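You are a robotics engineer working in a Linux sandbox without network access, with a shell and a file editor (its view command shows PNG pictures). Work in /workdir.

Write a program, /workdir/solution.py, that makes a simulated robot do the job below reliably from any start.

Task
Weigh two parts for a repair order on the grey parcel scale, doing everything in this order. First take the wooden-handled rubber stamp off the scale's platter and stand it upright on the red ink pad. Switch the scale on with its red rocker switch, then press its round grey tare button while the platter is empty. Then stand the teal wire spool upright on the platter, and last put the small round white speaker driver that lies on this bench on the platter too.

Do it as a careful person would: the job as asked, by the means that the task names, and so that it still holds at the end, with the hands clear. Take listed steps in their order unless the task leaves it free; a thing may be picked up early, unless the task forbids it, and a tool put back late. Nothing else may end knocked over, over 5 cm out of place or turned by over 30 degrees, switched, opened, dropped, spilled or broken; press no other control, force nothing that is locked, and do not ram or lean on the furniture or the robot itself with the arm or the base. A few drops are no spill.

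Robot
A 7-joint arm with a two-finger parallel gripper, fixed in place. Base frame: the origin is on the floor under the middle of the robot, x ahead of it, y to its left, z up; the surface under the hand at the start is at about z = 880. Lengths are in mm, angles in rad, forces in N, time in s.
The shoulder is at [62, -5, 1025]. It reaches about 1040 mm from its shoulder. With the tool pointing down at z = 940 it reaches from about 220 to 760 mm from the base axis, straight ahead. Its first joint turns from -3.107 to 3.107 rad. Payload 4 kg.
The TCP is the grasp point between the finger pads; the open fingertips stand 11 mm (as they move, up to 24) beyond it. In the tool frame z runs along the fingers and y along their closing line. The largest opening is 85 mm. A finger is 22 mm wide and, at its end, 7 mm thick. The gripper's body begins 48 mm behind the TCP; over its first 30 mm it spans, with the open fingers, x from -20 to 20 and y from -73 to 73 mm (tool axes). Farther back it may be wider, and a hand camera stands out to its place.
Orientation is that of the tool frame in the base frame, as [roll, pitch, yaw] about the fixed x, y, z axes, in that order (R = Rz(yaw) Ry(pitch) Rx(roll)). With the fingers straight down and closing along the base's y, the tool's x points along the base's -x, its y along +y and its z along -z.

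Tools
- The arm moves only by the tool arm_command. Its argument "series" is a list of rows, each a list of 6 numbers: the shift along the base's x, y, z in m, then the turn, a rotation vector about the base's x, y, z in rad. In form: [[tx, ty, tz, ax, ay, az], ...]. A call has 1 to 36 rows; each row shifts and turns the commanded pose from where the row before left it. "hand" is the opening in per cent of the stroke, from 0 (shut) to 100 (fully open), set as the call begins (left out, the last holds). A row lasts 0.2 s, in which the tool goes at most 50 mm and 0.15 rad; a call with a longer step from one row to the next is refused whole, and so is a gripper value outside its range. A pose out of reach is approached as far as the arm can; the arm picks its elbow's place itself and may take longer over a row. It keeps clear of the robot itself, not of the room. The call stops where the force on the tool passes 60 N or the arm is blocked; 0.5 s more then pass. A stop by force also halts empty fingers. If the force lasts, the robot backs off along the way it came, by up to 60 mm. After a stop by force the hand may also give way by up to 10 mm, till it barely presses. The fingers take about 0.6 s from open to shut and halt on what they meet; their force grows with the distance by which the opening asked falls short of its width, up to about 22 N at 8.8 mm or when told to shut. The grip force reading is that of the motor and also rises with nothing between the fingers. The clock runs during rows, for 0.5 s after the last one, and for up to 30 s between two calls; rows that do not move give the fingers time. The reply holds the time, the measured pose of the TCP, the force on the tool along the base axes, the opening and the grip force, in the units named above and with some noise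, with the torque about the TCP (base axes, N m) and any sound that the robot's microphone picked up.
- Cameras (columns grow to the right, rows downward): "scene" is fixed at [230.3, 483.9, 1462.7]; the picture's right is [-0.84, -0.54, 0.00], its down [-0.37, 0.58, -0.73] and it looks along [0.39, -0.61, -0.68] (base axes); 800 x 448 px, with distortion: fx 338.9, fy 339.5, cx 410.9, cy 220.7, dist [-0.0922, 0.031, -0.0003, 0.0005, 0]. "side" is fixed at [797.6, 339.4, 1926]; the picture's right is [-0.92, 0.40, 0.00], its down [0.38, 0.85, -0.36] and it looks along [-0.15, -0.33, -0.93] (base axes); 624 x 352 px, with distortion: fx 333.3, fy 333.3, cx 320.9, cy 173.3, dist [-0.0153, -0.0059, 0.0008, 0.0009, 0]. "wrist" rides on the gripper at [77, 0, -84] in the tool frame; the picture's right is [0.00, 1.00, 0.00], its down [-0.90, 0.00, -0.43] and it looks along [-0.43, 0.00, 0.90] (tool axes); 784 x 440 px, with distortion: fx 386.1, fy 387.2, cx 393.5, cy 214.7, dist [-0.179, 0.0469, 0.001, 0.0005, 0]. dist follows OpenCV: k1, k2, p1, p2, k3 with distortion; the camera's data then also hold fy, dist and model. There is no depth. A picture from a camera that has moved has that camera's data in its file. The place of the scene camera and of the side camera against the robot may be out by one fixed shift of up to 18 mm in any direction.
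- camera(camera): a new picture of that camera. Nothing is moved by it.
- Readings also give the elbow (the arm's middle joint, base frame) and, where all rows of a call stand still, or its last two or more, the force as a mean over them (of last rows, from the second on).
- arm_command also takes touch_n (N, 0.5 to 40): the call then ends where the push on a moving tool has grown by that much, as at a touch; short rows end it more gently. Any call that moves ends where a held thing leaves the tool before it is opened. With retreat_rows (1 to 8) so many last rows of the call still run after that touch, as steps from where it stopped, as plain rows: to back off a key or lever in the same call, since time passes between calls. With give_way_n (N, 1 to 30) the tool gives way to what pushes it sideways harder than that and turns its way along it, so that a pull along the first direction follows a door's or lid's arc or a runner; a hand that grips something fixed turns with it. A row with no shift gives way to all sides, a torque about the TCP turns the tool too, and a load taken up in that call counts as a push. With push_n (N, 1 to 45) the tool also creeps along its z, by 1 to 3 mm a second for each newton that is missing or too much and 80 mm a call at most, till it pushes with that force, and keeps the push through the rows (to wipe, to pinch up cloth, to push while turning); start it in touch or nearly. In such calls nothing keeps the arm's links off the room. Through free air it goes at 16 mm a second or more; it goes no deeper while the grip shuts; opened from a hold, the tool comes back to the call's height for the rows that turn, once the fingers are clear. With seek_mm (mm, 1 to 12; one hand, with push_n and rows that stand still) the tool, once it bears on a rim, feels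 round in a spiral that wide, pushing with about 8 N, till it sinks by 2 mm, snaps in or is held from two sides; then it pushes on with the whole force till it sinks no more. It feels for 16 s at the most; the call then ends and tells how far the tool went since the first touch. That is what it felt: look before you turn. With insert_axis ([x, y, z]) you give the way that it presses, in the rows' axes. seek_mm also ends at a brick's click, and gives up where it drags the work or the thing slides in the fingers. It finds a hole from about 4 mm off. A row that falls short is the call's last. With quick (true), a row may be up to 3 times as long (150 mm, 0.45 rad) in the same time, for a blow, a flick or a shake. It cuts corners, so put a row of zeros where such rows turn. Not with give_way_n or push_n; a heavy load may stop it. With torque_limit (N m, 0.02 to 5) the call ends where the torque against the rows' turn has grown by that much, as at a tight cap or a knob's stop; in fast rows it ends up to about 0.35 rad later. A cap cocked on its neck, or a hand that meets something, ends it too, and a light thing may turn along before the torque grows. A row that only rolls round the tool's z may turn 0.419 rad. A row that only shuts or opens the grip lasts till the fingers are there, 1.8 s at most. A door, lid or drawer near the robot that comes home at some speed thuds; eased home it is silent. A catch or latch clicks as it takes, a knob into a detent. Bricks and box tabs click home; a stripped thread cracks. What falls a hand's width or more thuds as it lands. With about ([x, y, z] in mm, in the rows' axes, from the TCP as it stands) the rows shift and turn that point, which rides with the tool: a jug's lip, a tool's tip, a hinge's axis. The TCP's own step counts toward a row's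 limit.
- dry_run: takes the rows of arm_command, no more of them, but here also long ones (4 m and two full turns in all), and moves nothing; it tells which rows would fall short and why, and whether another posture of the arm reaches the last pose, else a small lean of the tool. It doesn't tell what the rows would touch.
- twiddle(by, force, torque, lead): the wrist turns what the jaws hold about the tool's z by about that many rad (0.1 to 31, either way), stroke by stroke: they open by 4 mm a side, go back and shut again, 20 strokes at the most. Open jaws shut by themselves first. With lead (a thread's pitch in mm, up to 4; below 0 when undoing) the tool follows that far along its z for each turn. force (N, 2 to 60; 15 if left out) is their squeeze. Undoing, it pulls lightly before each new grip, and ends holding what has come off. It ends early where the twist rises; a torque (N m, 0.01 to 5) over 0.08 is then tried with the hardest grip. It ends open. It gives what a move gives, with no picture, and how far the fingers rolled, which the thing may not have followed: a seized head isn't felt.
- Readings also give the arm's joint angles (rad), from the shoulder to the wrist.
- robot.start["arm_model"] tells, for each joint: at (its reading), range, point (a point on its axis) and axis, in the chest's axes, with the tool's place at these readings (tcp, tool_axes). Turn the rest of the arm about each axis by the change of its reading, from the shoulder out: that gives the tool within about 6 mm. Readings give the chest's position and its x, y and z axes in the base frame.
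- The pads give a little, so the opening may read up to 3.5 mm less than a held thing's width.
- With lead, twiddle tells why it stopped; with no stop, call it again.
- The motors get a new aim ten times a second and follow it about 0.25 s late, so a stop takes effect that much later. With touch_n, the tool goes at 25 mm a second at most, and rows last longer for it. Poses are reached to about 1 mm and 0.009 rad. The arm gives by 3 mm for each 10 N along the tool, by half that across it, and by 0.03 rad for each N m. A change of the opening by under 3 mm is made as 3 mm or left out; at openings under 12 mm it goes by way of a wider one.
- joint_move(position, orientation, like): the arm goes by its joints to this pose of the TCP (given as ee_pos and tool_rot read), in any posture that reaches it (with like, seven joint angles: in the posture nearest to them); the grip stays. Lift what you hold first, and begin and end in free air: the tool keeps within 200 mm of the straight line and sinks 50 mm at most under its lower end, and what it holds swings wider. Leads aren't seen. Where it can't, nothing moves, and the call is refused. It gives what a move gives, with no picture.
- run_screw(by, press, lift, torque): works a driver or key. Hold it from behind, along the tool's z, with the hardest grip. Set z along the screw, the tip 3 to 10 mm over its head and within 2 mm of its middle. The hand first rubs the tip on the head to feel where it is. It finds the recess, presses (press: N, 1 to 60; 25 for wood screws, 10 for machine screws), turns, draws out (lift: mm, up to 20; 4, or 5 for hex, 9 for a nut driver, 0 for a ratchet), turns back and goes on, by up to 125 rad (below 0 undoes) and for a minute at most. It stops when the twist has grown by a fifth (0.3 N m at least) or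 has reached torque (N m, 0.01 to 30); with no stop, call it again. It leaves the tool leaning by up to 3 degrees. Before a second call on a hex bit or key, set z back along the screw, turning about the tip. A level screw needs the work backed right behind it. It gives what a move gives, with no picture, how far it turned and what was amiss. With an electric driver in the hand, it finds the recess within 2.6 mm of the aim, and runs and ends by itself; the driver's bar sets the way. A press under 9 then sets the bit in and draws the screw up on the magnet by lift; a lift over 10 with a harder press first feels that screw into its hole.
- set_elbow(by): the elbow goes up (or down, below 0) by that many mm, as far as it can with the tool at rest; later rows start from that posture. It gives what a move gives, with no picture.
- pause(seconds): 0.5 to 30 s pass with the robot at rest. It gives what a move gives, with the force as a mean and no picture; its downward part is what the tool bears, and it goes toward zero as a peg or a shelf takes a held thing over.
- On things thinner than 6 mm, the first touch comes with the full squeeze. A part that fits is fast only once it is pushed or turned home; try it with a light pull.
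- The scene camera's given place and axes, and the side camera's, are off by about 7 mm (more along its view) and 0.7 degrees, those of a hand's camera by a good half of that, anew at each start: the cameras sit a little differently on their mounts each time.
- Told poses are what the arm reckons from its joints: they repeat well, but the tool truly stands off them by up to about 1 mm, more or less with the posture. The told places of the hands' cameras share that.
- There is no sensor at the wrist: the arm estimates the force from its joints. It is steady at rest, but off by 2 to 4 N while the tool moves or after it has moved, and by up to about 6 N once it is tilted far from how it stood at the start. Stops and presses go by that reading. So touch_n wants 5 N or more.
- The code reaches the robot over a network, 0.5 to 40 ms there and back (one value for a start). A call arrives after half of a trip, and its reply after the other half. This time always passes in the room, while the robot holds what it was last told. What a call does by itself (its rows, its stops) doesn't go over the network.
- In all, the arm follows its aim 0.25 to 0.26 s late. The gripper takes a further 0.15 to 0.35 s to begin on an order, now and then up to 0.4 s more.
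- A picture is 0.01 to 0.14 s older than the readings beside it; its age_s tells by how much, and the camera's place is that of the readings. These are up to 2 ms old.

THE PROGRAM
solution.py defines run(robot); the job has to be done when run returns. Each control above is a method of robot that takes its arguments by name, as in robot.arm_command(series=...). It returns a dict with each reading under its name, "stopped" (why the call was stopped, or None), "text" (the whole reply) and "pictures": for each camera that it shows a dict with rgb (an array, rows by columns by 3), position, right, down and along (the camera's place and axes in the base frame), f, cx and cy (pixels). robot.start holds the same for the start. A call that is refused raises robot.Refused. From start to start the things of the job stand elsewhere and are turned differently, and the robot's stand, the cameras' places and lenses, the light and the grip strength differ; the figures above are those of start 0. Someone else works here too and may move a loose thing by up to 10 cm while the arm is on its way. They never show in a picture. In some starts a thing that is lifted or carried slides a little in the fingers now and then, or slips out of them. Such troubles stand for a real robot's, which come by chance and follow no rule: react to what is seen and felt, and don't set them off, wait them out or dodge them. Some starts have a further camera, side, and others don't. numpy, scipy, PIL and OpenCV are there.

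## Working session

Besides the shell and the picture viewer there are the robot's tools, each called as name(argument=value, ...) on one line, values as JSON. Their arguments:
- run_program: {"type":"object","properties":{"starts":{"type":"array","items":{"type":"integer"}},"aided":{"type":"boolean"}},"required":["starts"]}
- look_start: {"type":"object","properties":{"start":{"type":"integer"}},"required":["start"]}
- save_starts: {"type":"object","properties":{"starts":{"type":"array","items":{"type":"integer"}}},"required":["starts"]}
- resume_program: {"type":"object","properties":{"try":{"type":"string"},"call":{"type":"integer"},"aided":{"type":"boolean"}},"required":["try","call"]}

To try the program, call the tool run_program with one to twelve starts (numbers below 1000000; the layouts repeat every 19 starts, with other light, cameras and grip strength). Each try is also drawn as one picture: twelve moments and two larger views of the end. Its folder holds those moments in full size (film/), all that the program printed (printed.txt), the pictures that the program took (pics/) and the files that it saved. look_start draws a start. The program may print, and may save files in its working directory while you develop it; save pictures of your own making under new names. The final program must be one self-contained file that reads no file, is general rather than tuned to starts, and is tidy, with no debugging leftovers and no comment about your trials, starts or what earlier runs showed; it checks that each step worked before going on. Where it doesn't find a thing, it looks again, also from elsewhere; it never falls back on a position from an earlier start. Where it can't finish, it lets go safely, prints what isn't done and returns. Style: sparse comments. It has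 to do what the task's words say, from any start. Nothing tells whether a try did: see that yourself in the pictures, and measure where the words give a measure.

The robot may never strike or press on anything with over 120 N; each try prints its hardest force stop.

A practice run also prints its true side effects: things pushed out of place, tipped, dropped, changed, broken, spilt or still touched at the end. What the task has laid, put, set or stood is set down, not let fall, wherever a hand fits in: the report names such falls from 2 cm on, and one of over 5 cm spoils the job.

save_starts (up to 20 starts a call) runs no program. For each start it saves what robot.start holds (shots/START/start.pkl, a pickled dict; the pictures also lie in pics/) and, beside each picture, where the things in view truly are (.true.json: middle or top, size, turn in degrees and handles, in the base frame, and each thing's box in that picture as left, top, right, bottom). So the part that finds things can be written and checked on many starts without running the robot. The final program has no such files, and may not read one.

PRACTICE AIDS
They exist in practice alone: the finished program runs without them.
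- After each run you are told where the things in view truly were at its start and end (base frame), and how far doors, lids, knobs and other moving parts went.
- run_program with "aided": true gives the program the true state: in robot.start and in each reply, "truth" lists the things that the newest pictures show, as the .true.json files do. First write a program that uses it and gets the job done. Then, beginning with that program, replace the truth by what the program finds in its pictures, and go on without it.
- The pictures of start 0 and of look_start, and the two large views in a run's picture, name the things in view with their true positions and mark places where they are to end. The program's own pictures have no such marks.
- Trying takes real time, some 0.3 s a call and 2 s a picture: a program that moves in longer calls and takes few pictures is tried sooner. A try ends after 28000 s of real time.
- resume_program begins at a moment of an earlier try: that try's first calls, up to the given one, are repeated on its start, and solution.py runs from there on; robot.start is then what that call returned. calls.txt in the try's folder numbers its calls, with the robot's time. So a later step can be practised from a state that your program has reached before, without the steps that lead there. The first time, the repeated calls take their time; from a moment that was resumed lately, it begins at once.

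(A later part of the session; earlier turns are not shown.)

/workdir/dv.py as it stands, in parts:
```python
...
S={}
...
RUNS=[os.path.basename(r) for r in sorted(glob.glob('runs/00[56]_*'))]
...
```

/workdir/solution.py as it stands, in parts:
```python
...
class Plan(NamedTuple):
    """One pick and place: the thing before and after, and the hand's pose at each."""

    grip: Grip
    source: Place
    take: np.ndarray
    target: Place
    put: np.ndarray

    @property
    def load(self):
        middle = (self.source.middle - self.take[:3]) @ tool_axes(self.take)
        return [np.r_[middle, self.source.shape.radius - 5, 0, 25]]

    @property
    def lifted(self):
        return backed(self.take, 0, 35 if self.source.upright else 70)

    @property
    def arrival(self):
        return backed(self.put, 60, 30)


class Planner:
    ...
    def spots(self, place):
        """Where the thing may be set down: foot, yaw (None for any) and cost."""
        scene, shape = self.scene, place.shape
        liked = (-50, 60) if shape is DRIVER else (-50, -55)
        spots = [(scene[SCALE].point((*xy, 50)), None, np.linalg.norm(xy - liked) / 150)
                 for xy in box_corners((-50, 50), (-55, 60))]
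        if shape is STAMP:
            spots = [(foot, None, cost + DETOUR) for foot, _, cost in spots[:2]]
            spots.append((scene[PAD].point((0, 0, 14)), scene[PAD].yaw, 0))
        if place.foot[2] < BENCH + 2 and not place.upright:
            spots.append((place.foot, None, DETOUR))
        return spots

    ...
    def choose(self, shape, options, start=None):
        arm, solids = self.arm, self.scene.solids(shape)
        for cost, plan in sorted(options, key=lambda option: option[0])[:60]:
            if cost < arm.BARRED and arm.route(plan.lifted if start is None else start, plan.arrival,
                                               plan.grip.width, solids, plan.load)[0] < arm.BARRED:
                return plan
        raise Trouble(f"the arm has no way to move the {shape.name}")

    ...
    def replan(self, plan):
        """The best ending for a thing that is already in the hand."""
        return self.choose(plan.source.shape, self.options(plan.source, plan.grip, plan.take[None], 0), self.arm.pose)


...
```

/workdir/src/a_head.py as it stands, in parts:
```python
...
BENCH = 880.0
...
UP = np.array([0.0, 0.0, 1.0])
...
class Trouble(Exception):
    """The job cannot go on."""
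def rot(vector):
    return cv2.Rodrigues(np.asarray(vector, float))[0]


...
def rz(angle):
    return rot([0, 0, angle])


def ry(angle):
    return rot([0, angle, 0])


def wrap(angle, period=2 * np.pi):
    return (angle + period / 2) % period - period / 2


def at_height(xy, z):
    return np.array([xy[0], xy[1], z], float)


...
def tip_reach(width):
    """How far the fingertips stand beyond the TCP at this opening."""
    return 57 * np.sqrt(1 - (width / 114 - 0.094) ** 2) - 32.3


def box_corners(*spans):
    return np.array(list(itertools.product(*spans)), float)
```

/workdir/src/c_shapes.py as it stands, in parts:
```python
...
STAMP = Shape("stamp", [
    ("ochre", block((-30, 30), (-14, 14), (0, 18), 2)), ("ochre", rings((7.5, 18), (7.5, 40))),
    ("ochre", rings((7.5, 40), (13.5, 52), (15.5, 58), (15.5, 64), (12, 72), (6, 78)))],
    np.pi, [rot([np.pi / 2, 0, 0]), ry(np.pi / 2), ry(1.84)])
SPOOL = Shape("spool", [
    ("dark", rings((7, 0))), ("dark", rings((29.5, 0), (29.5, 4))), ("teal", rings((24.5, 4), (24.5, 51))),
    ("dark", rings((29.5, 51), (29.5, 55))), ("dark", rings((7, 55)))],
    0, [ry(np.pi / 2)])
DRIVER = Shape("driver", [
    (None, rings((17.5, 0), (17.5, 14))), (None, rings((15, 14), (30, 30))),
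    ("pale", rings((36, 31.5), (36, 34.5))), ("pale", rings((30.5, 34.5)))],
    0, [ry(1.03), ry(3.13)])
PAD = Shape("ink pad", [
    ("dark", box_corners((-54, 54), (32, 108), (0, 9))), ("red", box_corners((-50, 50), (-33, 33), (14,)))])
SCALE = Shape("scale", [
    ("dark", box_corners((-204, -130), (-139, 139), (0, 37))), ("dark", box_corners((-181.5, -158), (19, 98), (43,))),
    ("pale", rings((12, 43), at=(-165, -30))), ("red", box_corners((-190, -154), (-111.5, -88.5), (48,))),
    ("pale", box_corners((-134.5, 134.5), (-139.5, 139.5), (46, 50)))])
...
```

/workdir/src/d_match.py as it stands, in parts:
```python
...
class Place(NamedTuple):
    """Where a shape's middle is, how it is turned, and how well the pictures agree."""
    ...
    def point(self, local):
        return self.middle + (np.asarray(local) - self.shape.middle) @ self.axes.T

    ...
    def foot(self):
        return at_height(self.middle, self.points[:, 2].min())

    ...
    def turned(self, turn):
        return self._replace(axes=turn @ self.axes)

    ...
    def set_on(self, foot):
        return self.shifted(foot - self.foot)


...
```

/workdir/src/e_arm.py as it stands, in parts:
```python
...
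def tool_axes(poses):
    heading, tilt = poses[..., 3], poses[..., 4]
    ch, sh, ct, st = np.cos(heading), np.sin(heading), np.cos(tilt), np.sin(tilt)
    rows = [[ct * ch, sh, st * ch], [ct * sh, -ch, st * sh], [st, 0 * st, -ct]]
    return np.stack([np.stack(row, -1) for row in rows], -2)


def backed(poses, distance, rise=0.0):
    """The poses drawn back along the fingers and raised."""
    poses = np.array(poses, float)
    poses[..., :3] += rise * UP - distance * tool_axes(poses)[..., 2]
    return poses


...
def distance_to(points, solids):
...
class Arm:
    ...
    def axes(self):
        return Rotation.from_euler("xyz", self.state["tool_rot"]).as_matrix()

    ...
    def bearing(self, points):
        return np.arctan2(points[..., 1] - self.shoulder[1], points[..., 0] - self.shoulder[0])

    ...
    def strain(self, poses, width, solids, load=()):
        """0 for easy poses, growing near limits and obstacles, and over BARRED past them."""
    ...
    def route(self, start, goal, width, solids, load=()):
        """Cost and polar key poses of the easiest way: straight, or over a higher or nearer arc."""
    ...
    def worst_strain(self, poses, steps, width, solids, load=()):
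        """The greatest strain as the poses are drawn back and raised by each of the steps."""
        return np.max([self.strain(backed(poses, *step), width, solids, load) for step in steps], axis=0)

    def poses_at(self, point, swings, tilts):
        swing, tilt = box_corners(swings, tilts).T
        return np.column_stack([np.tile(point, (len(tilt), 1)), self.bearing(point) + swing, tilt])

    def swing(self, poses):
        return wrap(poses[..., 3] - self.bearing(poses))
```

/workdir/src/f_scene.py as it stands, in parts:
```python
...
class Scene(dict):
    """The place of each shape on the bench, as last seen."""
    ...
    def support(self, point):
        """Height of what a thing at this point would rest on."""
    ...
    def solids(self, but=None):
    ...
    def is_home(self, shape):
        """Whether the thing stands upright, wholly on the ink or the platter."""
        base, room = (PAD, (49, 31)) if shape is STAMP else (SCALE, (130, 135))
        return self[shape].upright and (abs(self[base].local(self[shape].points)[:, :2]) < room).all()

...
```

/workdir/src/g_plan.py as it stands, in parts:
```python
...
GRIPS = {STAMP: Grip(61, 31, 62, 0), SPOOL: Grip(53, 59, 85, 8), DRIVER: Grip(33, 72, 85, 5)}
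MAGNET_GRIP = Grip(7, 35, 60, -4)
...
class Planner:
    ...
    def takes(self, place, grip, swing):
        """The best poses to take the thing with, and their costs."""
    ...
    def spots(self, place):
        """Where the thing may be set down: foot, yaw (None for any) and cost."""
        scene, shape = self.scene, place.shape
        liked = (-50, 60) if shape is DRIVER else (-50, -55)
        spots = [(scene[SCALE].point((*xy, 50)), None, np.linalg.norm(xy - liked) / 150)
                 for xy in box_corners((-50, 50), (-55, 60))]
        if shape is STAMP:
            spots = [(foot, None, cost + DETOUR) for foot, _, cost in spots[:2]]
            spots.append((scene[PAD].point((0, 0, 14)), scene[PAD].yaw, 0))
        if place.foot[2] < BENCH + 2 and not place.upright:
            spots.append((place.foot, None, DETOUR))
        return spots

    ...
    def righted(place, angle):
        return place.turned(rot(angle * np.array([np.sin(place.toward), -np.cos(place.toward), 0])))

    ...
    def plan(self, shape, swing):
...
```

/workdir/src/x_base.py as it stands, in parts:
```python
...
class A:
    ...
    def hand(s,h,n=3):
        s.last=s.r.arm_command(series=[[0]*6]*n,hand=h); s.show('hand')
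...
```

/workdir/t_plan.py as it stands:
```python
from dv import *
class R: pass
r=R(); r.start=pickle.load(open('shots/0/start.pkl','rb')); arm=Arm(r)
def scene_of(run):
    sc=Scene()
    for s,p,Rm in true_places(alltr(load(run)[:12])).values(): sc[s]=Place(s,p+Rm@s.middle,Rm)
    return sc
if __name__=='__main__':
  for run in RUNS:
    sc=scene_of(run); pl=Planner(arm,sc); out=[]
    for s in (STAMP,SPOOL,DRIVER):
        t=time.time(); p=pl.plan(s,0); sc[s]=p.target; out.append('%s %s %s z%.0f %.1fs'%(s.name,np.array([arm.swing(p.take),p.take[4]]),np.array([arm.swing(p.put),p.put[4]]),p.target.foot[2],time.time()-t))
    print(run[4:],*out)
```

```bash
cd /workdir && grep -v "^   " runs/007_start42/out.txt | cut -c1-260
```

```text
  PIC 0
  PIC 1
  PIC 2
  PIC 3
  PIC 4
  PIC 5
  PIC 6
  PIC 7
  PIC 8
  PIC 9
  PIC 10
  PIC 11
< find_fixture scale [12] = scale@[651.0, 9.8, 905.0] lean 0.00 to 0.00 yaw 0.00 s 0.71 (1.4s)
< find_fixture sealer [12] = sealer@[881.5, 330.7, 904.5] lean 0.00 to 0.00 yaw 0.00 s 0.53 (1.0s)
< find_fixture printer [12] = printer@[920.2, 670.8, 954.5] lean 0.00 to 0.00 yaw 0.01 s 0.53 (1.5s)
< find_fixture carton [12] = carton@[620.0, -450.0, 966.5] lean 0.00 to 0.00 yaw 0.00 s 0.55 (1.2s)
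< find ink pad [12] = ink pad@[462.8, 253.5, 887.0] lean 0.00 to 0.00 yaw 1.78 s 0.63 (3.4s)
< find stamp [12] = stamp@[753.4, -61.4, 969.0] lean 0.00 to 0.00 yaw 0.40 s 0.55 (2.1s)
< find spool [12] = spool@[625.0, 472.0, 907.5] lean 0.00 to 0.00 yaw 0.00 s 0.64 (0.7s)
< find driver [12] = driver@[666.9, 337.7, 897.2] lean 0.00 to 0.00 yaw 0.00 s 0.61 (0.6s)
> bring stamp
< plan stamp 0 = PLAN stamp@[753.4, -61.4, 969.0] lean 0.00 to 0.00 yaw 0.40 s 0.55 take [753.43, -61.39, 991.0, -0.46, 0.3] -> stamp@[499.5, 261.2, 933.0] lean 0.00 to 0.00 yaw 1.78 s 0.55 put [499.52, 261.2, 955.0, 0.91, 0.3] (0.6s)
  PIC 12
< find ink pad [1] 0.5 = None (0.0s)
< find spool [1] 0.5 = None (0.0s)
< find driver [1] 0.5 = None (0.0s)
< find stamp [1] = stamp@[753.3, -61.7, 969.0] lean 0.00 to 0.00 yaw 0.42 s 0.58 (0.1s)
  PIC 13
< find stamp [1] = stamp@[753.2, -61.9, 969.0] lean 0.00 to 0.00 yaw 0.40 s 0.59 (0.0s)
  PIC 14
< find spool [1] 0.5 = None (0.0s)
< find driver [1] 0.5 = None (0.1s)
< find ink pad [1] = ink pad@[462.6, 255.1, 887.0] lean 0.00 to 0.00 yaw 1.79 s 0.42 (0.1s)
< replan = PLAN stamp@[753.2, -61.9, 969.0] lean 0.00 to 0.00 yaw 0.40 s 0.55 take [753.2, -61.88, 991.0, -0.46, 0.3] -> stamp@[499.2, 263.2, 933.0] lean 0.00 to 0.00 yaw 1.79 s 0.55 put [499.24, 263.17, 955.0, 0.92, 0.3] (0.2s)
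> set_down [499.24, 263.17, 955.0, 0.92, 0.3]
  PIC 15
< find ink pad [1] 0.5 = ink pad@[463.1, 253.5, 887.0] lean 0.00 to 0.00 yaw 1.78 s 0.60 (0.2s)
< find spool [1] 0.5 = None (0.0s)
< find driver [1] 0.5 = None (0.1s)
< find stamp [1] = stamp@[499.9, 263.0, 933.0] lean 0.00 to 0.00 yaw 1.77 s 0.54 (0.1s)
< is_home stamp = True (0.0s)
  PIC 16
< find_fixture scale [1] = scale@[651.0, 10.2, 905.0] lean 0.00 to 0.00 yaw 0.00 s 0.54 (0.1s)
< press 8 = True (0.2s)
  PIC 17
< is_on = True (0.1s)
  PIC 18
< find_fixture scale [1] = scale@[651.2, 9.8, 905.0] lean 0.00 to 0.00 yaw 0.00 s 0.58 (0.1s)
< press 8 = True (0.2s)
> bring spool
< plan spool 0 = PLAN spool@[625.0, 472.0, 907.5] lean 0.00 to 0.00 yaw 0.00 s 0.64 take [626.77, 473.52, 925.36, 0.7, 0.3] -> spool@[636.0, -45.2, 957.5] lean 0.00 to 0.00 yaw -0.79 s 0.64 put [638.35, -45.46, 975.36, 6.19, 0.3] (0.9s)
  PIC 19
< find ink pad [1] 0.5 = None (0.0s)
< find stamp [1] 0.5 = None (0.2s)
< find driver [1] 0.5 = None (0.2s)
< find spool [1] = spool@[624.3, 471.2, 907.5] lean 0.00 to 0.00 yaw 0.00 s 0.76 (0.0s)
  PIC 20
< find spool [1] = spool@[624.2, 470.7, 907.5] lean 0.00 to 0.00 yaw 0.00 s 0.74 (0.0s)
  PIC 21
< find stamp [1] 0.5 = None (0.4s)
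< find driver [1] 0.5 = None (0.1s)
< replan = PLAN spool@[624.2, 470.7, 907.5] lean 0.00 to 0.00 yaw 0.00 s 0.64 take [626.03, 472.23, 925.36, 0.7, 0.3] -> spool@[636.0, -45.2, 957.5] lean 0.00 to 0.00 yaw -0.79 s 0.64 put [638.35, -45.46, 975.36, 6.19, 0.3] (0.3s)
> set_down [638.35, -45.46, 975.36, 6.19, 0.3]
  PIC 22
< find ink pad [1] 0.5 = None (0.1s)
< find stamp [1] 0.5 = None (0.4s)
< find driver [1] 0.5 = None (0.1s)
< find spool [1] = spool@[636.2, -45.5, 957.5] lean 0.00 to 0.00 yaw 0.00 s 0.68 (0.0s)
< is_home spool = True (0.0s)
> bring driver
< plan driver 0 = PLAN driver@[666.9, 337.7, 897.2] lean 0.00 to 0.00 yaw 0.00 s 0.61 take [667.97, 338.25, 908.16, 0.51, 0.25] -> driver@[636.0, 69.8, 947.2] lean 0.00 to 0.00 yaw -0.79 s 0.61 put [637.18, 69.42, 958.16, 6.01, 0.25] (0.7s)
  PIC 23
< find ink pad [1] 0.5 = None (0.1s)
< find stamp [1] 0.5 = None (0.4s)
< find spool [1] 0.5 = None (0.0s)
< find driver [1] = driver@[665.2, 336.7, 897.2] lean 0.00 to 0.00 yaw 0.00 s 0.67 (0.0s)
  PIC 24
< find driver [1] = driver@[665.3, 336.8, 897.2] lean 0.00 to 0.00 yaw 0.00 s 0.67 (0.0s)
  PIC 25
< find stamp [1] 0.5 = None (0.5s)
< find spool [1] 0.5 = spool@[635.9, -45.9, 957.5] lean 0.00 to 0.00 yaw 0.00 s 0.68 (0.0s)
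< replan = PLAN driver@[665.3, 336.8, 897.2] lean 0.00 to 0.00 yaw 0.00 s 0.61 take [666.37, 337.36, 908.16, 0.51, 0.25] -> driver@[636.0, 69.8, 947.2] lean 0.00 to 0.00 yaw -0.79 s 0.61 put [637.18, 69.42, 958.16, 6.01, 0.25] (0.3s)
> set_down [637.18, 69.42, 958.16, 6.01, 0.25]
  PIC 26
< find ink pad [1] 0.5 = None (0.1s)
< find stamp [1] 0.5 = None (0.7s)
< find spool [1] 0.5 = spool@[635.9, -45.6, 957.5] lean 0.00 to 0.00 yaw 0.00 s 0.69 (0.0s)
< find driver [1] = driver@[635.1, 69.5, 947.2] lean 0.00 to 0.00 yaw 0.00 s 0.45 (0.3s)
< is_home driver = True (0.0s)
> check_all
  PIC 27
< find ink pad [1] 0.5 = None (0.2s)
< find stamp [1] 0.5 = stamp@[499.5, 263.5, 933.0] lean 0.00 to 0.00 yaw 1.77 s 0.57 (0.2s)
< find spool [1] 0.5 = spool@[636.4, -45.6, 957.5] lean 0.00 to 0.00 yaw 0.00 s 0.69 (0.0s)
< find driver [1] = driver@[635.4, 69.4, 947.2] lean 0.00 to 0.00 yaw 0.00 s 0.46 (0.3s)
  PIC 28
< find ink pad [1] 0.5 = None (0.1s)
< find stamp [1] 0.5 = stamp@[499.8, 263.4, 933.0] lean 0.00 to 0.00 yaw 1.75 s 0.57 (0.1s)
< find driver [1] 0.5 = None (0.2s)
< find spool [1] = spool@[636.4, -45.6, 957.5] lean 0.00 to 0.00 yaw 0.00 s 0.65 (0.0s)
  PIC 29
< find ink pad [1] 0.5 = ink pad@[463.1, 253.3, 887.0] lean 0.00 to 0.00 yaw 1.78 s 0.60 (0.2s)
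< find spool [1] 0.5 = None (0.2s)
< find driver [1] 0.5 = None (0.3s)
< find stamp [1] = stamp@[499.8, 262.6, 933.0] lean 0.00 to 0.00 yaw 1.79 s 0.55 (0.1s)
< is_home stamp = True (0.0s)
< is_home spool = True (0.0s)
< is_home driver = True (0.0s)
  PIC 30
< is_on = True (0.1s)
> withdraw
```

View /workdir/runs/007_start42/film.png

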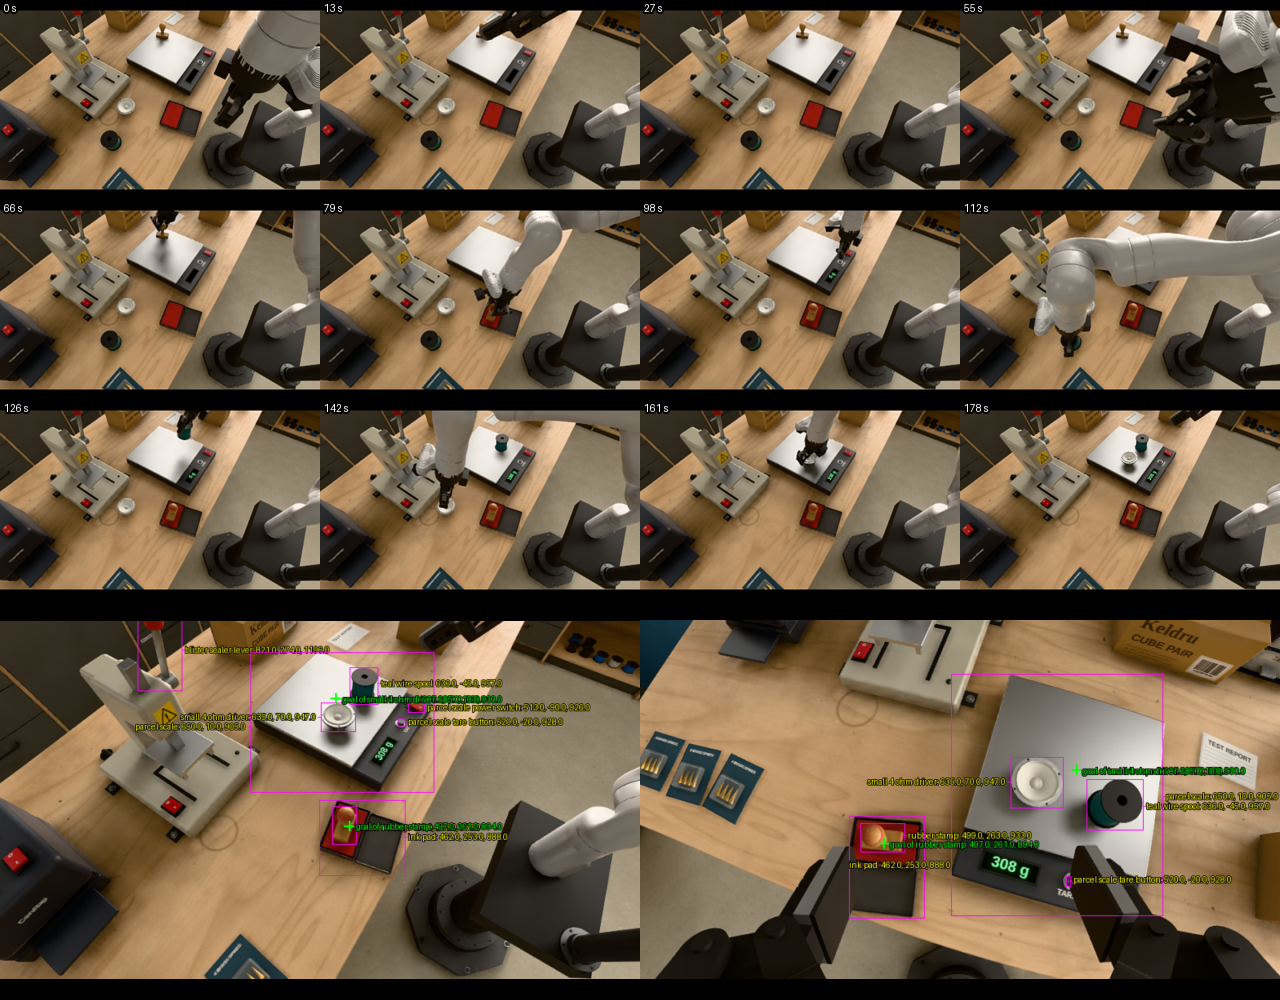

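```bash
cd /workdir && python3 - <<'E'
s=open('src/g_plan.py').read()
s=s.replace("liked = (-50, 60) if shape is DRIVER else (-50, -55)","liked = (-20, 55) if shape is DRIVER else (-20, -50)")
s=s.replace("box_corners((-50, 50), (-55, 60))","box_corners((-65, -20, 50), (-50, 55))").replace("/ 150)","/ 100)")
open('src/g_plan.py','w').write(s)
E
cat > t_plan2.py <<'E'
from t_plan import *
from multiprocessing import Pool
def job(k):
    rng=np.random.default_rng(k); run=RUNS[k%12]; sc=scene_of(run); pl=Planner(arm,sc)
    s=(STAMP,SPOOL,DRIVER,STAMP)[(k//12)%4]
    home=sc[PAD].point((0,0,14)) if s is STAMP else sc[SCALE].point((-20,0,50))
    if s is not STAMP: sc[STAMP]=Place(STAMP,home,sc[PAD].axes).set_on(sc[PAD].point((0,0,14)))
    if s is DRIVER: sc[SPOOL]=sc[SPOOL].set_on(sc[SCALE].point((-20,-50,50)))
    while 1:
        xy=sc[s].middle+rng.uniform(0,1)*(home-sc[s].middle)+rng.normal(0,25,3)
        ti=rng.choice(len(s.tipped),p={'stamp':[.7,.15,.15],'spool':[1],'driver':[.75,.25]}[s.name])
        p=Place(s,xy,rz(rng.uniform(0,7))@s.tipped[ti]).set_on(at_height(xy,sc.support(xy)))
        if distance_to(p.points+4*UP,sc.solids(s)).min()>0: break
    sc[s]=p; out=[]; t=time.time()
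    for i in range(4):
        try: q=pl.plan(s,0)
        except Trouble: out.append('FAIL'); break
        out.append('(%.1f %.2f>%.1f %.2f l%.1f z%.0f)'%(arm.swing(q.take),q.take[4],arm.swing(q.put),q.put[4],q.target.lean,q.target.foot[2]))
        sc[s]=q.target
        if 0.1<q.target.lean<0.2: sc[s]=Planner.righted(q.target,q.target.lean).set_on(q.target.foot)
        if s is DRIVER and 1.2<q.target.lean<2: sc[s]=Planner.righted(q.target,q.target.lean-1.03).set_on(q.target.foot)
        if sc.is_home(s): break
    else: out.append('LOOP')
    return k,s.name,p.foot.round(),round(p.lean,2),round(wrap(p.toward-arm.bearing(p.middle)),1),out,round(time.time()-t)
with Pool(2) as p: R=p.map(job,range(int(sys.argv[1])),1)
import collections
print(collections.Counter((r[1],r[5][-1] if r[5][-1] in('FAIL','LOOP') else len(r[5])) for r in R)); print('tmax',max(r[-1] for r in R))
for r in R:
    if r[5][-1] in('FAIL','LOOP') or len(r[5])>2 or r[0]%12==0: print(*r)
E
time OMP_NUM_THREADS=1 python3 t_plan2.py 144
```

```text
Counter({('stamp', 1): 38, ('spool', 1): 34, ('driver', 1): 22, ('stamp', 'FAIL'): 17, ('stamp', 2): 17, ('driver', 2): 10, ('driver', 'FAIL'): 4, ('spool', 2): 1, ('spool', 'FAIL'): 1})
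tmax 3
0 stamp [568. 200. 880.] 1.57 -0.3 ['FAIL'] 0
1 stamp [795. -72. 930.] 1.57 1.5 ['FAIL'] 0
3 stamp [759. -10. 930.] 1.57 1.5 ['FAIL'] 0
6 stamp [ 771. -153.  930.] 1.57 1.0 ['FAIL'] 0
9 stamp [568. 109. 886.] 1.57 -0.1 ['FAIL'] 0
12 spool [436. 380. 880.] 1.57 -0.6 ['(2.5 -0.50>-1.3 1.07 l0.0 z930)'] 2
24 driver [694. 151. 930.] 1.03 -2.5 ['(0.6 0.75>1.8 -0.28 l0.0 z930)'] 1
27 driver [785.  82. 880.] 3.13 -0.9 ['FAIL'] 0
33 driver [641.  63. 880.] 1.03 0.2 ['FAIL'] 0
34 driver [649. 430. 880.] 1.03 -1.4 ['FAIL'] 0
36 stamp [626.  -0. 930.] 1.57 2.0 ['(2.0 -0.60>1.2 0.97 l0.0 z894)'] 1
37 stamp [765. -75. 930.] 1.57 1.7 ['FAIL'] 0
39 stamp [659.  61. 880.] 1.57 -2.4 ['FAIL'] 0
45 stamp [564.  64. 880.] 1.57 -0.4 ['FAIL'] 0
48 stamp [639.  92. 930.] 1.57 -2.0 ['(-1.9 -0.60>1.2 0.97 l0.0 z894)'] 1
49 stamp [ 807. -105.  930.] 1.57 -1.3 ['FAIL'] 0
54 stamp [ 753. -157.  930.] 1.57 1.8 ['FAIL'] 0
60 spool [700.  25. 930.] 1.57 0.1 ['(0.1 0.60>-1.9 -0.97 l0.0 z930)'] 2
70 spool [573. 326. 880.] 1.57 1.8 ['FAIL'] 0
72 driver [669.  70. 930.] 1.03 2.1 ['(-1.1 0.75>1.8 -0.28 l0.0 z930)'] 1
84 stamp [623.  25. 930.] 1.57 1.3 ['(1.3 -0.35>1.2 1.22 l0.0 z894)'] 1
85 stamp [ 742. -198.  930.] 1.84 -0.4 ['FAIL'] 0
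87 stamp [620.  81. 880.] 1.57 -0.4 ['FAIL'] 0
96 stamp [595. 200. 880.] 1.57 2.9 ['FAIL'] 0
97 stamp [ 736. -152.  930.] 1.84 1.4 ['FAIL'] 0
102 stamp [ 818. -184.  930.] 1.57 1.9 ['FAIL'] 0
108 spool [629. 129. 930.] 1.57 0.3 ['(0.3 0.75>-1.8 -0.82 l0.0 z930)'] 2
120 driver [693.  53. 930.] 1.03 -2.4 ['(-2.4 -0.20>-0.6 0.83 l0.0 z930)'] 1
126 driver [636. 474. 880.] 1.03 -1.3 ['FAIL'] 0
132 stamp [644. -50. 930.] 1.57 -1.9 ['(1.2 0.90>2.7 -0.67 l0.0 z894)'] 1
133 stamp [781. -15. 894.] 1.57 0.1 ['FAIL'] 0
135 stamp [642.  61. 880.] 1.57 -0.4 ['FAIL'] 0
real	1m20.554s
user	2m36.527s
sys	0m2.200s
```

```bash
cd /workdir && python3 - <<'E'
s=open('t_plan2.py').read()
s=s.replace("except Trouble: out.append('FAIL'); break","""except Trouble:
            g=MAGNET_GRIP if sc[s].lean>2.2 else GRIPS[s]; n=len(pl.takes(sc[s],g,0)[0]); e=Scene({SCALE:sc[SCALE]}); n2=len(Planner(arm,Scene()).takes(sc[s],g,0)[0])
            out+=['takes %d free %d gap %.0f'%(n,n2,min(distance_to(sc[s].points*[1,1,0]+[0,0,1000],[np.r_[b[:2],1000,b[3:5],900,b[6:]]]).min() for b in sc.solids(s) if b[2]+b[5]>sc[s].foot[2]+3)),'FAIL']; break""")
s=s.replace("R=p.map(job,range(int(sys.argv[1])),1)","R=p.map(job,eval(sys.argv[1]),1)").replace(" or r[0]%12==0","")
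open('t_plan2.py','w').write(s)
E
OMP_NUM_THREADS=1 python3 t_plan2.py 0,1,3,6,9,27,33,34,37,39,45,49,54,70,85,87,96,97,102,126,133,135
```

```text
Counter({('stamp', 'FAIL'): 17, ('driver', 'FAIL'): 4, ('spool', 'FAIL'): 1})
tmax 0
0 stamp [568. 200. 880.] 1.57 -0.3 ['takes 0 free 25 gap 7', 'FAIL'] 0
1 stamp [795. -72. 930.] 1.57 1.5 ['takes 0 free 0 gap 120', 'FAIL'] 0
3 stamp [759. -10. 930.] 1.57 1.5 ['takes 0 free 0 gap 120', 'FAIL'] 0
6 stamp [ 771. -153.  930.] 1.57 1.0 ['takes 20 free 23 gap 120', 'FAIL'] 0
9 stamp [568. 109. 886.] 1.57 -0.1 ['takes 0 free 17 gap -28', 'FAIL'] 0
27 driver [785.  82. 880.] 3.13 -0.9 ['takes 23 free 29 gap 25', 'FAIL'] 0
33 driver [641.  63. 880.] 1.03 0.2 ['takes 0 free 24 gap 12', 'FAIL'] 0
34 driver [649. 430. 880.] 1.03 -1.4 ['takes 0 free 0 gap 65', 'FAIL'] 0
37 stamp [765. -75. 930.] 1.57 1.7 ['takes 0 free 0 gap 120', 'FAIL'] 0
39 stamp [659.  61. 880.] 1.57 -2.4 ['takes 0 free 45 gap 8', 'FAIL'] 0
45 stamp [564.  64. 880.] 1.57 -0.4 ['takes 0 free 30 gap 13', 'FAIL'] 0
49 stamp [ 807. -105.  930.] 1.57 -1.3 ['takes 0 free 0 gap 120', 'FAIL'] 0
54 stamp [ 753. -157.  930.] 1.57 1.8 ['takes 0 free 7 gap 120', 'FAIL'] 0
70 spool [573. 326. 880.] 1.57 1.8 ['takes 0 free 60 gap 18', 'FAIL'] 0
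85 stamp [ 742. -198.  930.] 1.84 -0.4 ['takes 25 free 25 gap 102', 'FAIL'] 0
87 stamp [620.  81. 880.] 1.57 -0.4 ['takes 0 free 29 gap 34', 'FAIL'] 0
96 stamp [595. 200. 880.] 1.57 2.9 ['takes 0 free 27 gap 11', 'FAIL'] 0
97 stamp [ 736. -152.  930.] 1.84 1.4 ['takes 0 free 0 gap 120', 'FAIL'] 0
102 stamp [ 818. -184.  930.] 1.57 1.9 ['takes 0 free 0 gap 120', 'FAIL'] 0
126 driver [636. 474. 880.] 1.03 -1.3 ['takes 6 free 6 gap 93', 'FAIL'] 0
133 stamp [781. -15. 894.] 1.57 0.1 ['takes 0 free 12 gap 13', 'FAIL'] 0
135 stamp [642.  61. 880.] 1.57 -0.4 ['takes 0 free 29 gap 18', 'FAIL'] 0
```

```bash
cd /workdir && cat > src/g_plan.py <<'E'
# ---------------------------------------------------------------- planning a pick and place

class Grip(NamedTuple):
    height: float  # of the gripped ring over the thing's foot
    width: float
    opening: float
    depth: float  # how far the TCP goes past the ring
    skews: tuple = (0,)  # angles between the hand's heading and the axis of a tipped thing


GRIPS = {STAMP: Grip(61, 31, 62, 0), SPOOL: Grip(53, 59, 85, 8), DRIVER: Grip(33, 72, 85, 5)}
TIPPED_GRIPS = {STAMP: [Grip(61, 31, 50, 0, (0, 0.25, 0.55, 0.9))],
                SPOOL: [Grip(53, 59, 80, 5, (0, 0.2)), Grip(27.5, 55, 80, 0, (np.pi / 2,))],
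                DRIVER: [Grip(33, 72, 85, 5, (0, 0.2, 0.4))]}
FACE_DOWN_GRIP = Grip(7, 35, 60, -4, (0, 0.5, 1.0, 1.5))
SWINGS = np.arange(-2, 2.01, 0.125)
DETOUR = 30.0


class Plan(NamedTuple):
    """One pick and place: the thing before and after, and the hand's pose at each."""

    grip: Grip
    source: Place
    take: np.ndarray
    target: Place
    put: np.ndarray

    @property
    def load(self):
        middle = (self.source.middle - self.take[:3]) @ tool_axes(self.take)
        return [np.r_[middle, self.source.shape.radius - 5, 0, 25]]

    @property
    def lifted(self):
        return backed(self.take, 0, 35)

    @property
    def arrival(self):
        return backed(self.put, 60, 30)


class Planner:
    def __init__(self, arm, scene):
        self.arm, self.scene = arm, scene

    def awkwardness(self, poses, swing=0.0):
        return 0.05 * (self.arm.swing(poses) - swing) ** 2 + 0.6 * (poses[:, 4] - 0.25) ** 2

    def takes(self, place, grip, poses, liked_swing):
        """The best of the poses to take the thing with, and their costs."""
        poses = backed(poses, -grip.depth)
        tips = tip_reach(grip.width) * np.cos(poses[:, 4]) + 12 * abs(np.sin(poses[:, 4]))
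        poses[:, 2] = np.maximum(poses[:, 2], place.foot[2] + tips + 3)
        cost = self.awkwardness(poses, liked_swing) + self.arm.worst_strain(
            poses, [(0, 0), (55, 0), (110, 0), (0, 35)], grip.opening, self.scene.solids(place.shape))
        best = [i for i in np.argsort(cost)[:100] if cost[i] < self.arm.BARRED]
        return poses[best], cost[best]

    def spots(self, place):
        """Where the thing may be set down: foot, yaw (None for any) and cost."""
        scene, shape = self.scene, place.shape
        liked = (-20, 55) if shape is DRIVER else (-20, -50)
        spots = [(scene[SCALE].point((*xy, 50)), None, np.linalg.norm(xy - liked) / 100)
                 for xy in box_corners((-65, -20, 50), (-50, 55))]
        if shape is STAMP:
            spots = [(foot, None, cost + DETOUR) for foot, _, cost in spots[:2]]
            spots.append((scene[PAD].point((0, 0, 14)), scene[PAD].yaw, 0))
        if place.foot[2] < BENCH + 2 and not place.upright:
            spots.append((place.foot, None, DETOUR))
        return spots

    def rightings(self, place, heading):
        """Turns about the fingers' closing line that help, as angle, the thing so turned, and cost."""
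        if place.upright:
            return [(0, place, 0)]
        ahead, across, up = place.axes[:, 2] @ rz(heading)
        full = np.arctan2(ahead, up)
        if place.lean > 2.2:
            angles = [(1.5, DETOUR), (-1.5, DETOUR)]
        else:
            angles = [(0, 3 * DETOUR)]
            if abs(across) < 0.35:
                angles += [(full, 20 * abs(across)), (full - 0.15 * np.sign(full), 2 + 20 * abs(across))]
        return [(angle, place.turned(rz(heading) @ ry(-angle) @ rz(-heading)), cost) for angle, cost in angles]

    def moves(self, place, heading):
        """Ways to move the thing: change of the hand's tilt, change of its heading, where it ends, and cost."""
        for (tilt, righted, penalty), (foot, yaw, cost) in itertools.product(
                self.rightings(place, heading), self.spots(place)):
            if tilt == 0 and not place.upright:
                # Laid down with its top toward the robot, it is easily stood up with the next grasp.
                ideal = self.arm.bearing(foot) + np.pi - place.toward
                turns = [(ideal + off, 3 * abs(off)) for off in np.arange(-3, 3.1, 0.5) if yaw is None]
            elif yaw is None:
                turns = [(turn, 0) for turn in np.arange(16) * np.pi / 8]
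            else:
                turns = [(yaw - righted.yaw + half + off, 3 * abs(off)) for half in (0, np.pi) for off in (0, -0.2, 0.2)]
            for turn, skew in turns:
                yield tilt, turn, righted.turned(rz(turn)).set_on(foot), penalty + cost + skew

    def options(self, source, grip, takes, take_cost):
        solids = self.scene.solids(source.shape)
        for tilt, turn, target, cost in self.moves(source, takes[0, 3]) if len(takes) else ():
            puts = takes + [0, 0, 0, turn, tilt]
            puts[:, :3] = target.middle + (takes[:, :3] - source.middle) @ source.axes @ target.axes.T
            usable = np.flatnonzero(self.arm.strain(puts, grip.opening, ()) < self.arm.BARRED)
            if len(usable) and distance_to(target.points + 20 * UP, solids).min() > 12:
                cost = cost + (take_cost + self.awkwardness(puts))[usable] + self.arm.worst_strain(
                    puts[usable], [(0, 0), (55, 0), (110, 0), (0, 30), (60, 30)], grip.opening, solids)
                best = usable[cost.argmin()]
                yield cost.min(), Plan(grip, source, takes[best], target, puts[best])

    def choose(self, shape, options, start=None):
        arm, solids = self.arm, self.scene.solids(shape)
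        for cost, plan in sorted(options, key=lambda option: option[0])[:60]:
            if cost < arm.BARRED and arm.route(plan.lifted if start is None else start, plan.arrival,
                                               plan.grip.width, solids, plan.load)[0] < arm.BARRED:
                return plan
        raise Trouble(f"the arm has no way to move the {shape.name}")

    def grasps(self, place):
        """Groups of poses round the thing, each with the thing as it is to be held and the grip."""
        arm, shape = self.arm, place.shape
        if place.upright:
            grip = GRIPS[shape]
            yield place, grip, arm.poses_at(place.point((0, 0, grip.height)), SWINGS, np.arange(0, 1.11, 0.05))
            return
        either_end = [place, place._replace(axes=place.axes @ ry(np.pi))] if shape is SPOOL else [place]
        for source, grip in itertools.product(either_end, [FACE_DOWN_GRIP] if place.lean > 2.2 else TIPPED_GRIPS[shape]):
            point = source.point((0, 0, grip.height))
            for skew, half in itertools.product({*grip.skews, *np.negative(grip.skews)}, (0, np.pi)):
                swing = wrap(source.toward + half + skew - arm.bearing(point))
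                yield source, grip, arm.poses_at(point, [swing], np.arange(-0.7, 1.3, 0.05))

    def plan(self, shape, liked_swing):
        return self.choose(shape, [
            option for source, grip, poses in self.grasps(self.scene[shape])
            for option in self.options(source, grip, *self.takes(source, grip, poses, liked_swing))])

    def replan(self, plan):
        """The best ending for a thing that is already in the hand."""
        return self.choose(plan.source.shape, self.options(plan.source, plan.grip, plan.take[None], 0), self.arm.pose)


E
python3 - <<'E'
s=open('t_plan2.py').read()
a=s.index("except Trouble:"); b=s.index("        out.append('(%.1f")
s=s[:a]+"""except Trouble:
            out+=['takes %d gap %.0f'%(sum(len(pl.takes(*g,0)[0]) for g in pl.grasps(sc[s])),min(distance_to(sc[s].points*[1,1,0]+[0,0,1000],[np.r_[b[:2],1000,b[3:5],900,b[6:]]]).min() for b in sc.solids(s) if b[2]+b[5]>sc[s].foot[2]+3)),'FAIL']; break
"""+s[b:]
s=s.replace("Planner.righted(","righted(").replace("0.1<q.target.lean<0.2","0.01<q.target.lean<0.45").replace("def job","def righted(p,a): return p.turned(rot(a*np.array([np.sin(p.toward),-np.cos(p.toward),0])))\ndef job")
open('t_plan2.py','w').write(s)
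E
time OMP_NUM_THREADS=1 python3 t_plan2.py "range(144)"
```

```text
Counter({('stamp', 1): 46, ('spool', 1): 36, ('driver', 1): 25, ('stamp', 2): 23, ('driver', 2): 10, ('stamp', 'FAIL'): 1, ('driver', 'FAIL'): 1, ('stamp', 'LOOP'): 1, ('stamp', 3): 1})
tmax 23
9 stamp [568. 109. 886.] 1.57 -0.1 ['takes 0 gap -28', 'FAIL'] 0
33 driver [641.  63. 880.] 1.03 0.2 ['takes 0 gap 12', 'FAIL'] 0
39 stamp [659.  61. 880.] 1.57 -2.4 ['(1.7 -0.25>0.9 -0.25 l1.6 z880)', '(-0.9 0.55>-0.9 0.55 l1.6 z880)', '(-0.9 0.55>-0.9 0.55 l1.6 z880)', '(-0.9 0.55>-0.9 0.55 l1.6 z880)', 'LOOP'] 2
85 stamp [ 742. -198.  930.] 1.84 -0.4 ['(0.5 0.55>-1.2 0.55 l1.8 z930)', '(0.1 0.55>-0.9 0.55 l1.8 z930)', '(2.9 -0.70>0.5 1.00 l0.3 z894)'] 4
real	6m19.158s
user	12m20.492s
sys	0m2.091s
```

```bash
cd /workdir && cat > t_plan3.py <<'E'
from t_plan import *
from multiprocessing import Pool
def job(a):
    run,s,ti=a; s={'stamp':STAMP,'driver':DRIVER}[s]; sc=scene_of(run); pl=Planner(arm,sc); out=''
    if s is DRIVER: sc[SPOOL]=sc[SPOOL].set_on(sc[SCALE].point((-20,-50,50)))
    foot=sc[SCALE].point((-65,55,50)); S['TIPPED_GRIPS'][s]=[S['TIPPED_GRIPS'][s][0]._replace(skews=(0,0.25))]
    for off in np.arange(-3,3.1,0.5):
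        p=Place(s,foot,s.tipped[ti]); p=p.turned(rz(arm.bearing(foot)+np.pi+off-p.toward)).set_on(foot); sc[s]=p
        try: q=pl.plan(s,0); out+='-' if q.target.lean>0.5 else 'b' if s is STAMP and q.target.foot[2]>900 else 'A' if q.target.lean<0.01 else 'a'
        except Trouble: out+='!'
    return '%s %d x%.0f %s'%(s.name,ti,foot[0],out)
with Pool(2) as p:
    for r in p.map(job,[(r,s,ti) for s,ti in(('stamp',0),('stamp',2),('driver',0)) for r in RUNS[::2]],1): print(r)
E
time OMP_NUM_THREADS=1 python3 t_plan3.py
```

```text
stamp 0 x620 aaaAAAAAAAaaa
stamp 0 x670 bbbAAAAAAAbbb
stamp 0 x620 bbbAAAaAAAabb
stamp 0 x620 bbaAAAAAAAabb
stamp 0 x620 aaAAAAAAAAAaa
stamp 0 x620 bbaAAAaAAAabb
stamp 2 x620 --aAAAaAAAa--
stamp 2 x670 ---AAAaAAA---
stamp 2 x620 -baAAAaAAAaa-
stamp 2 x620 --aAAAaAAAab-
stamp 2 x620 --bAAAaAAab--
stamp 2 x620 -aaAAAaAAAaa-
driver 0 x620 AAAAAAAAAAAAA
driver 0 x670 AAAAAAAAAAAAA
driver 0 x620 AAAAAAAAAAAAA
driver 0 x620 AAAAAAAAAAAAA
driver 0 x620 !!!!!!!!!!!!!
driver 0 x620 AAAAAAAAAAAAA
real	4m0.532s
user	7m20.982s
sys	0m0.340s
```

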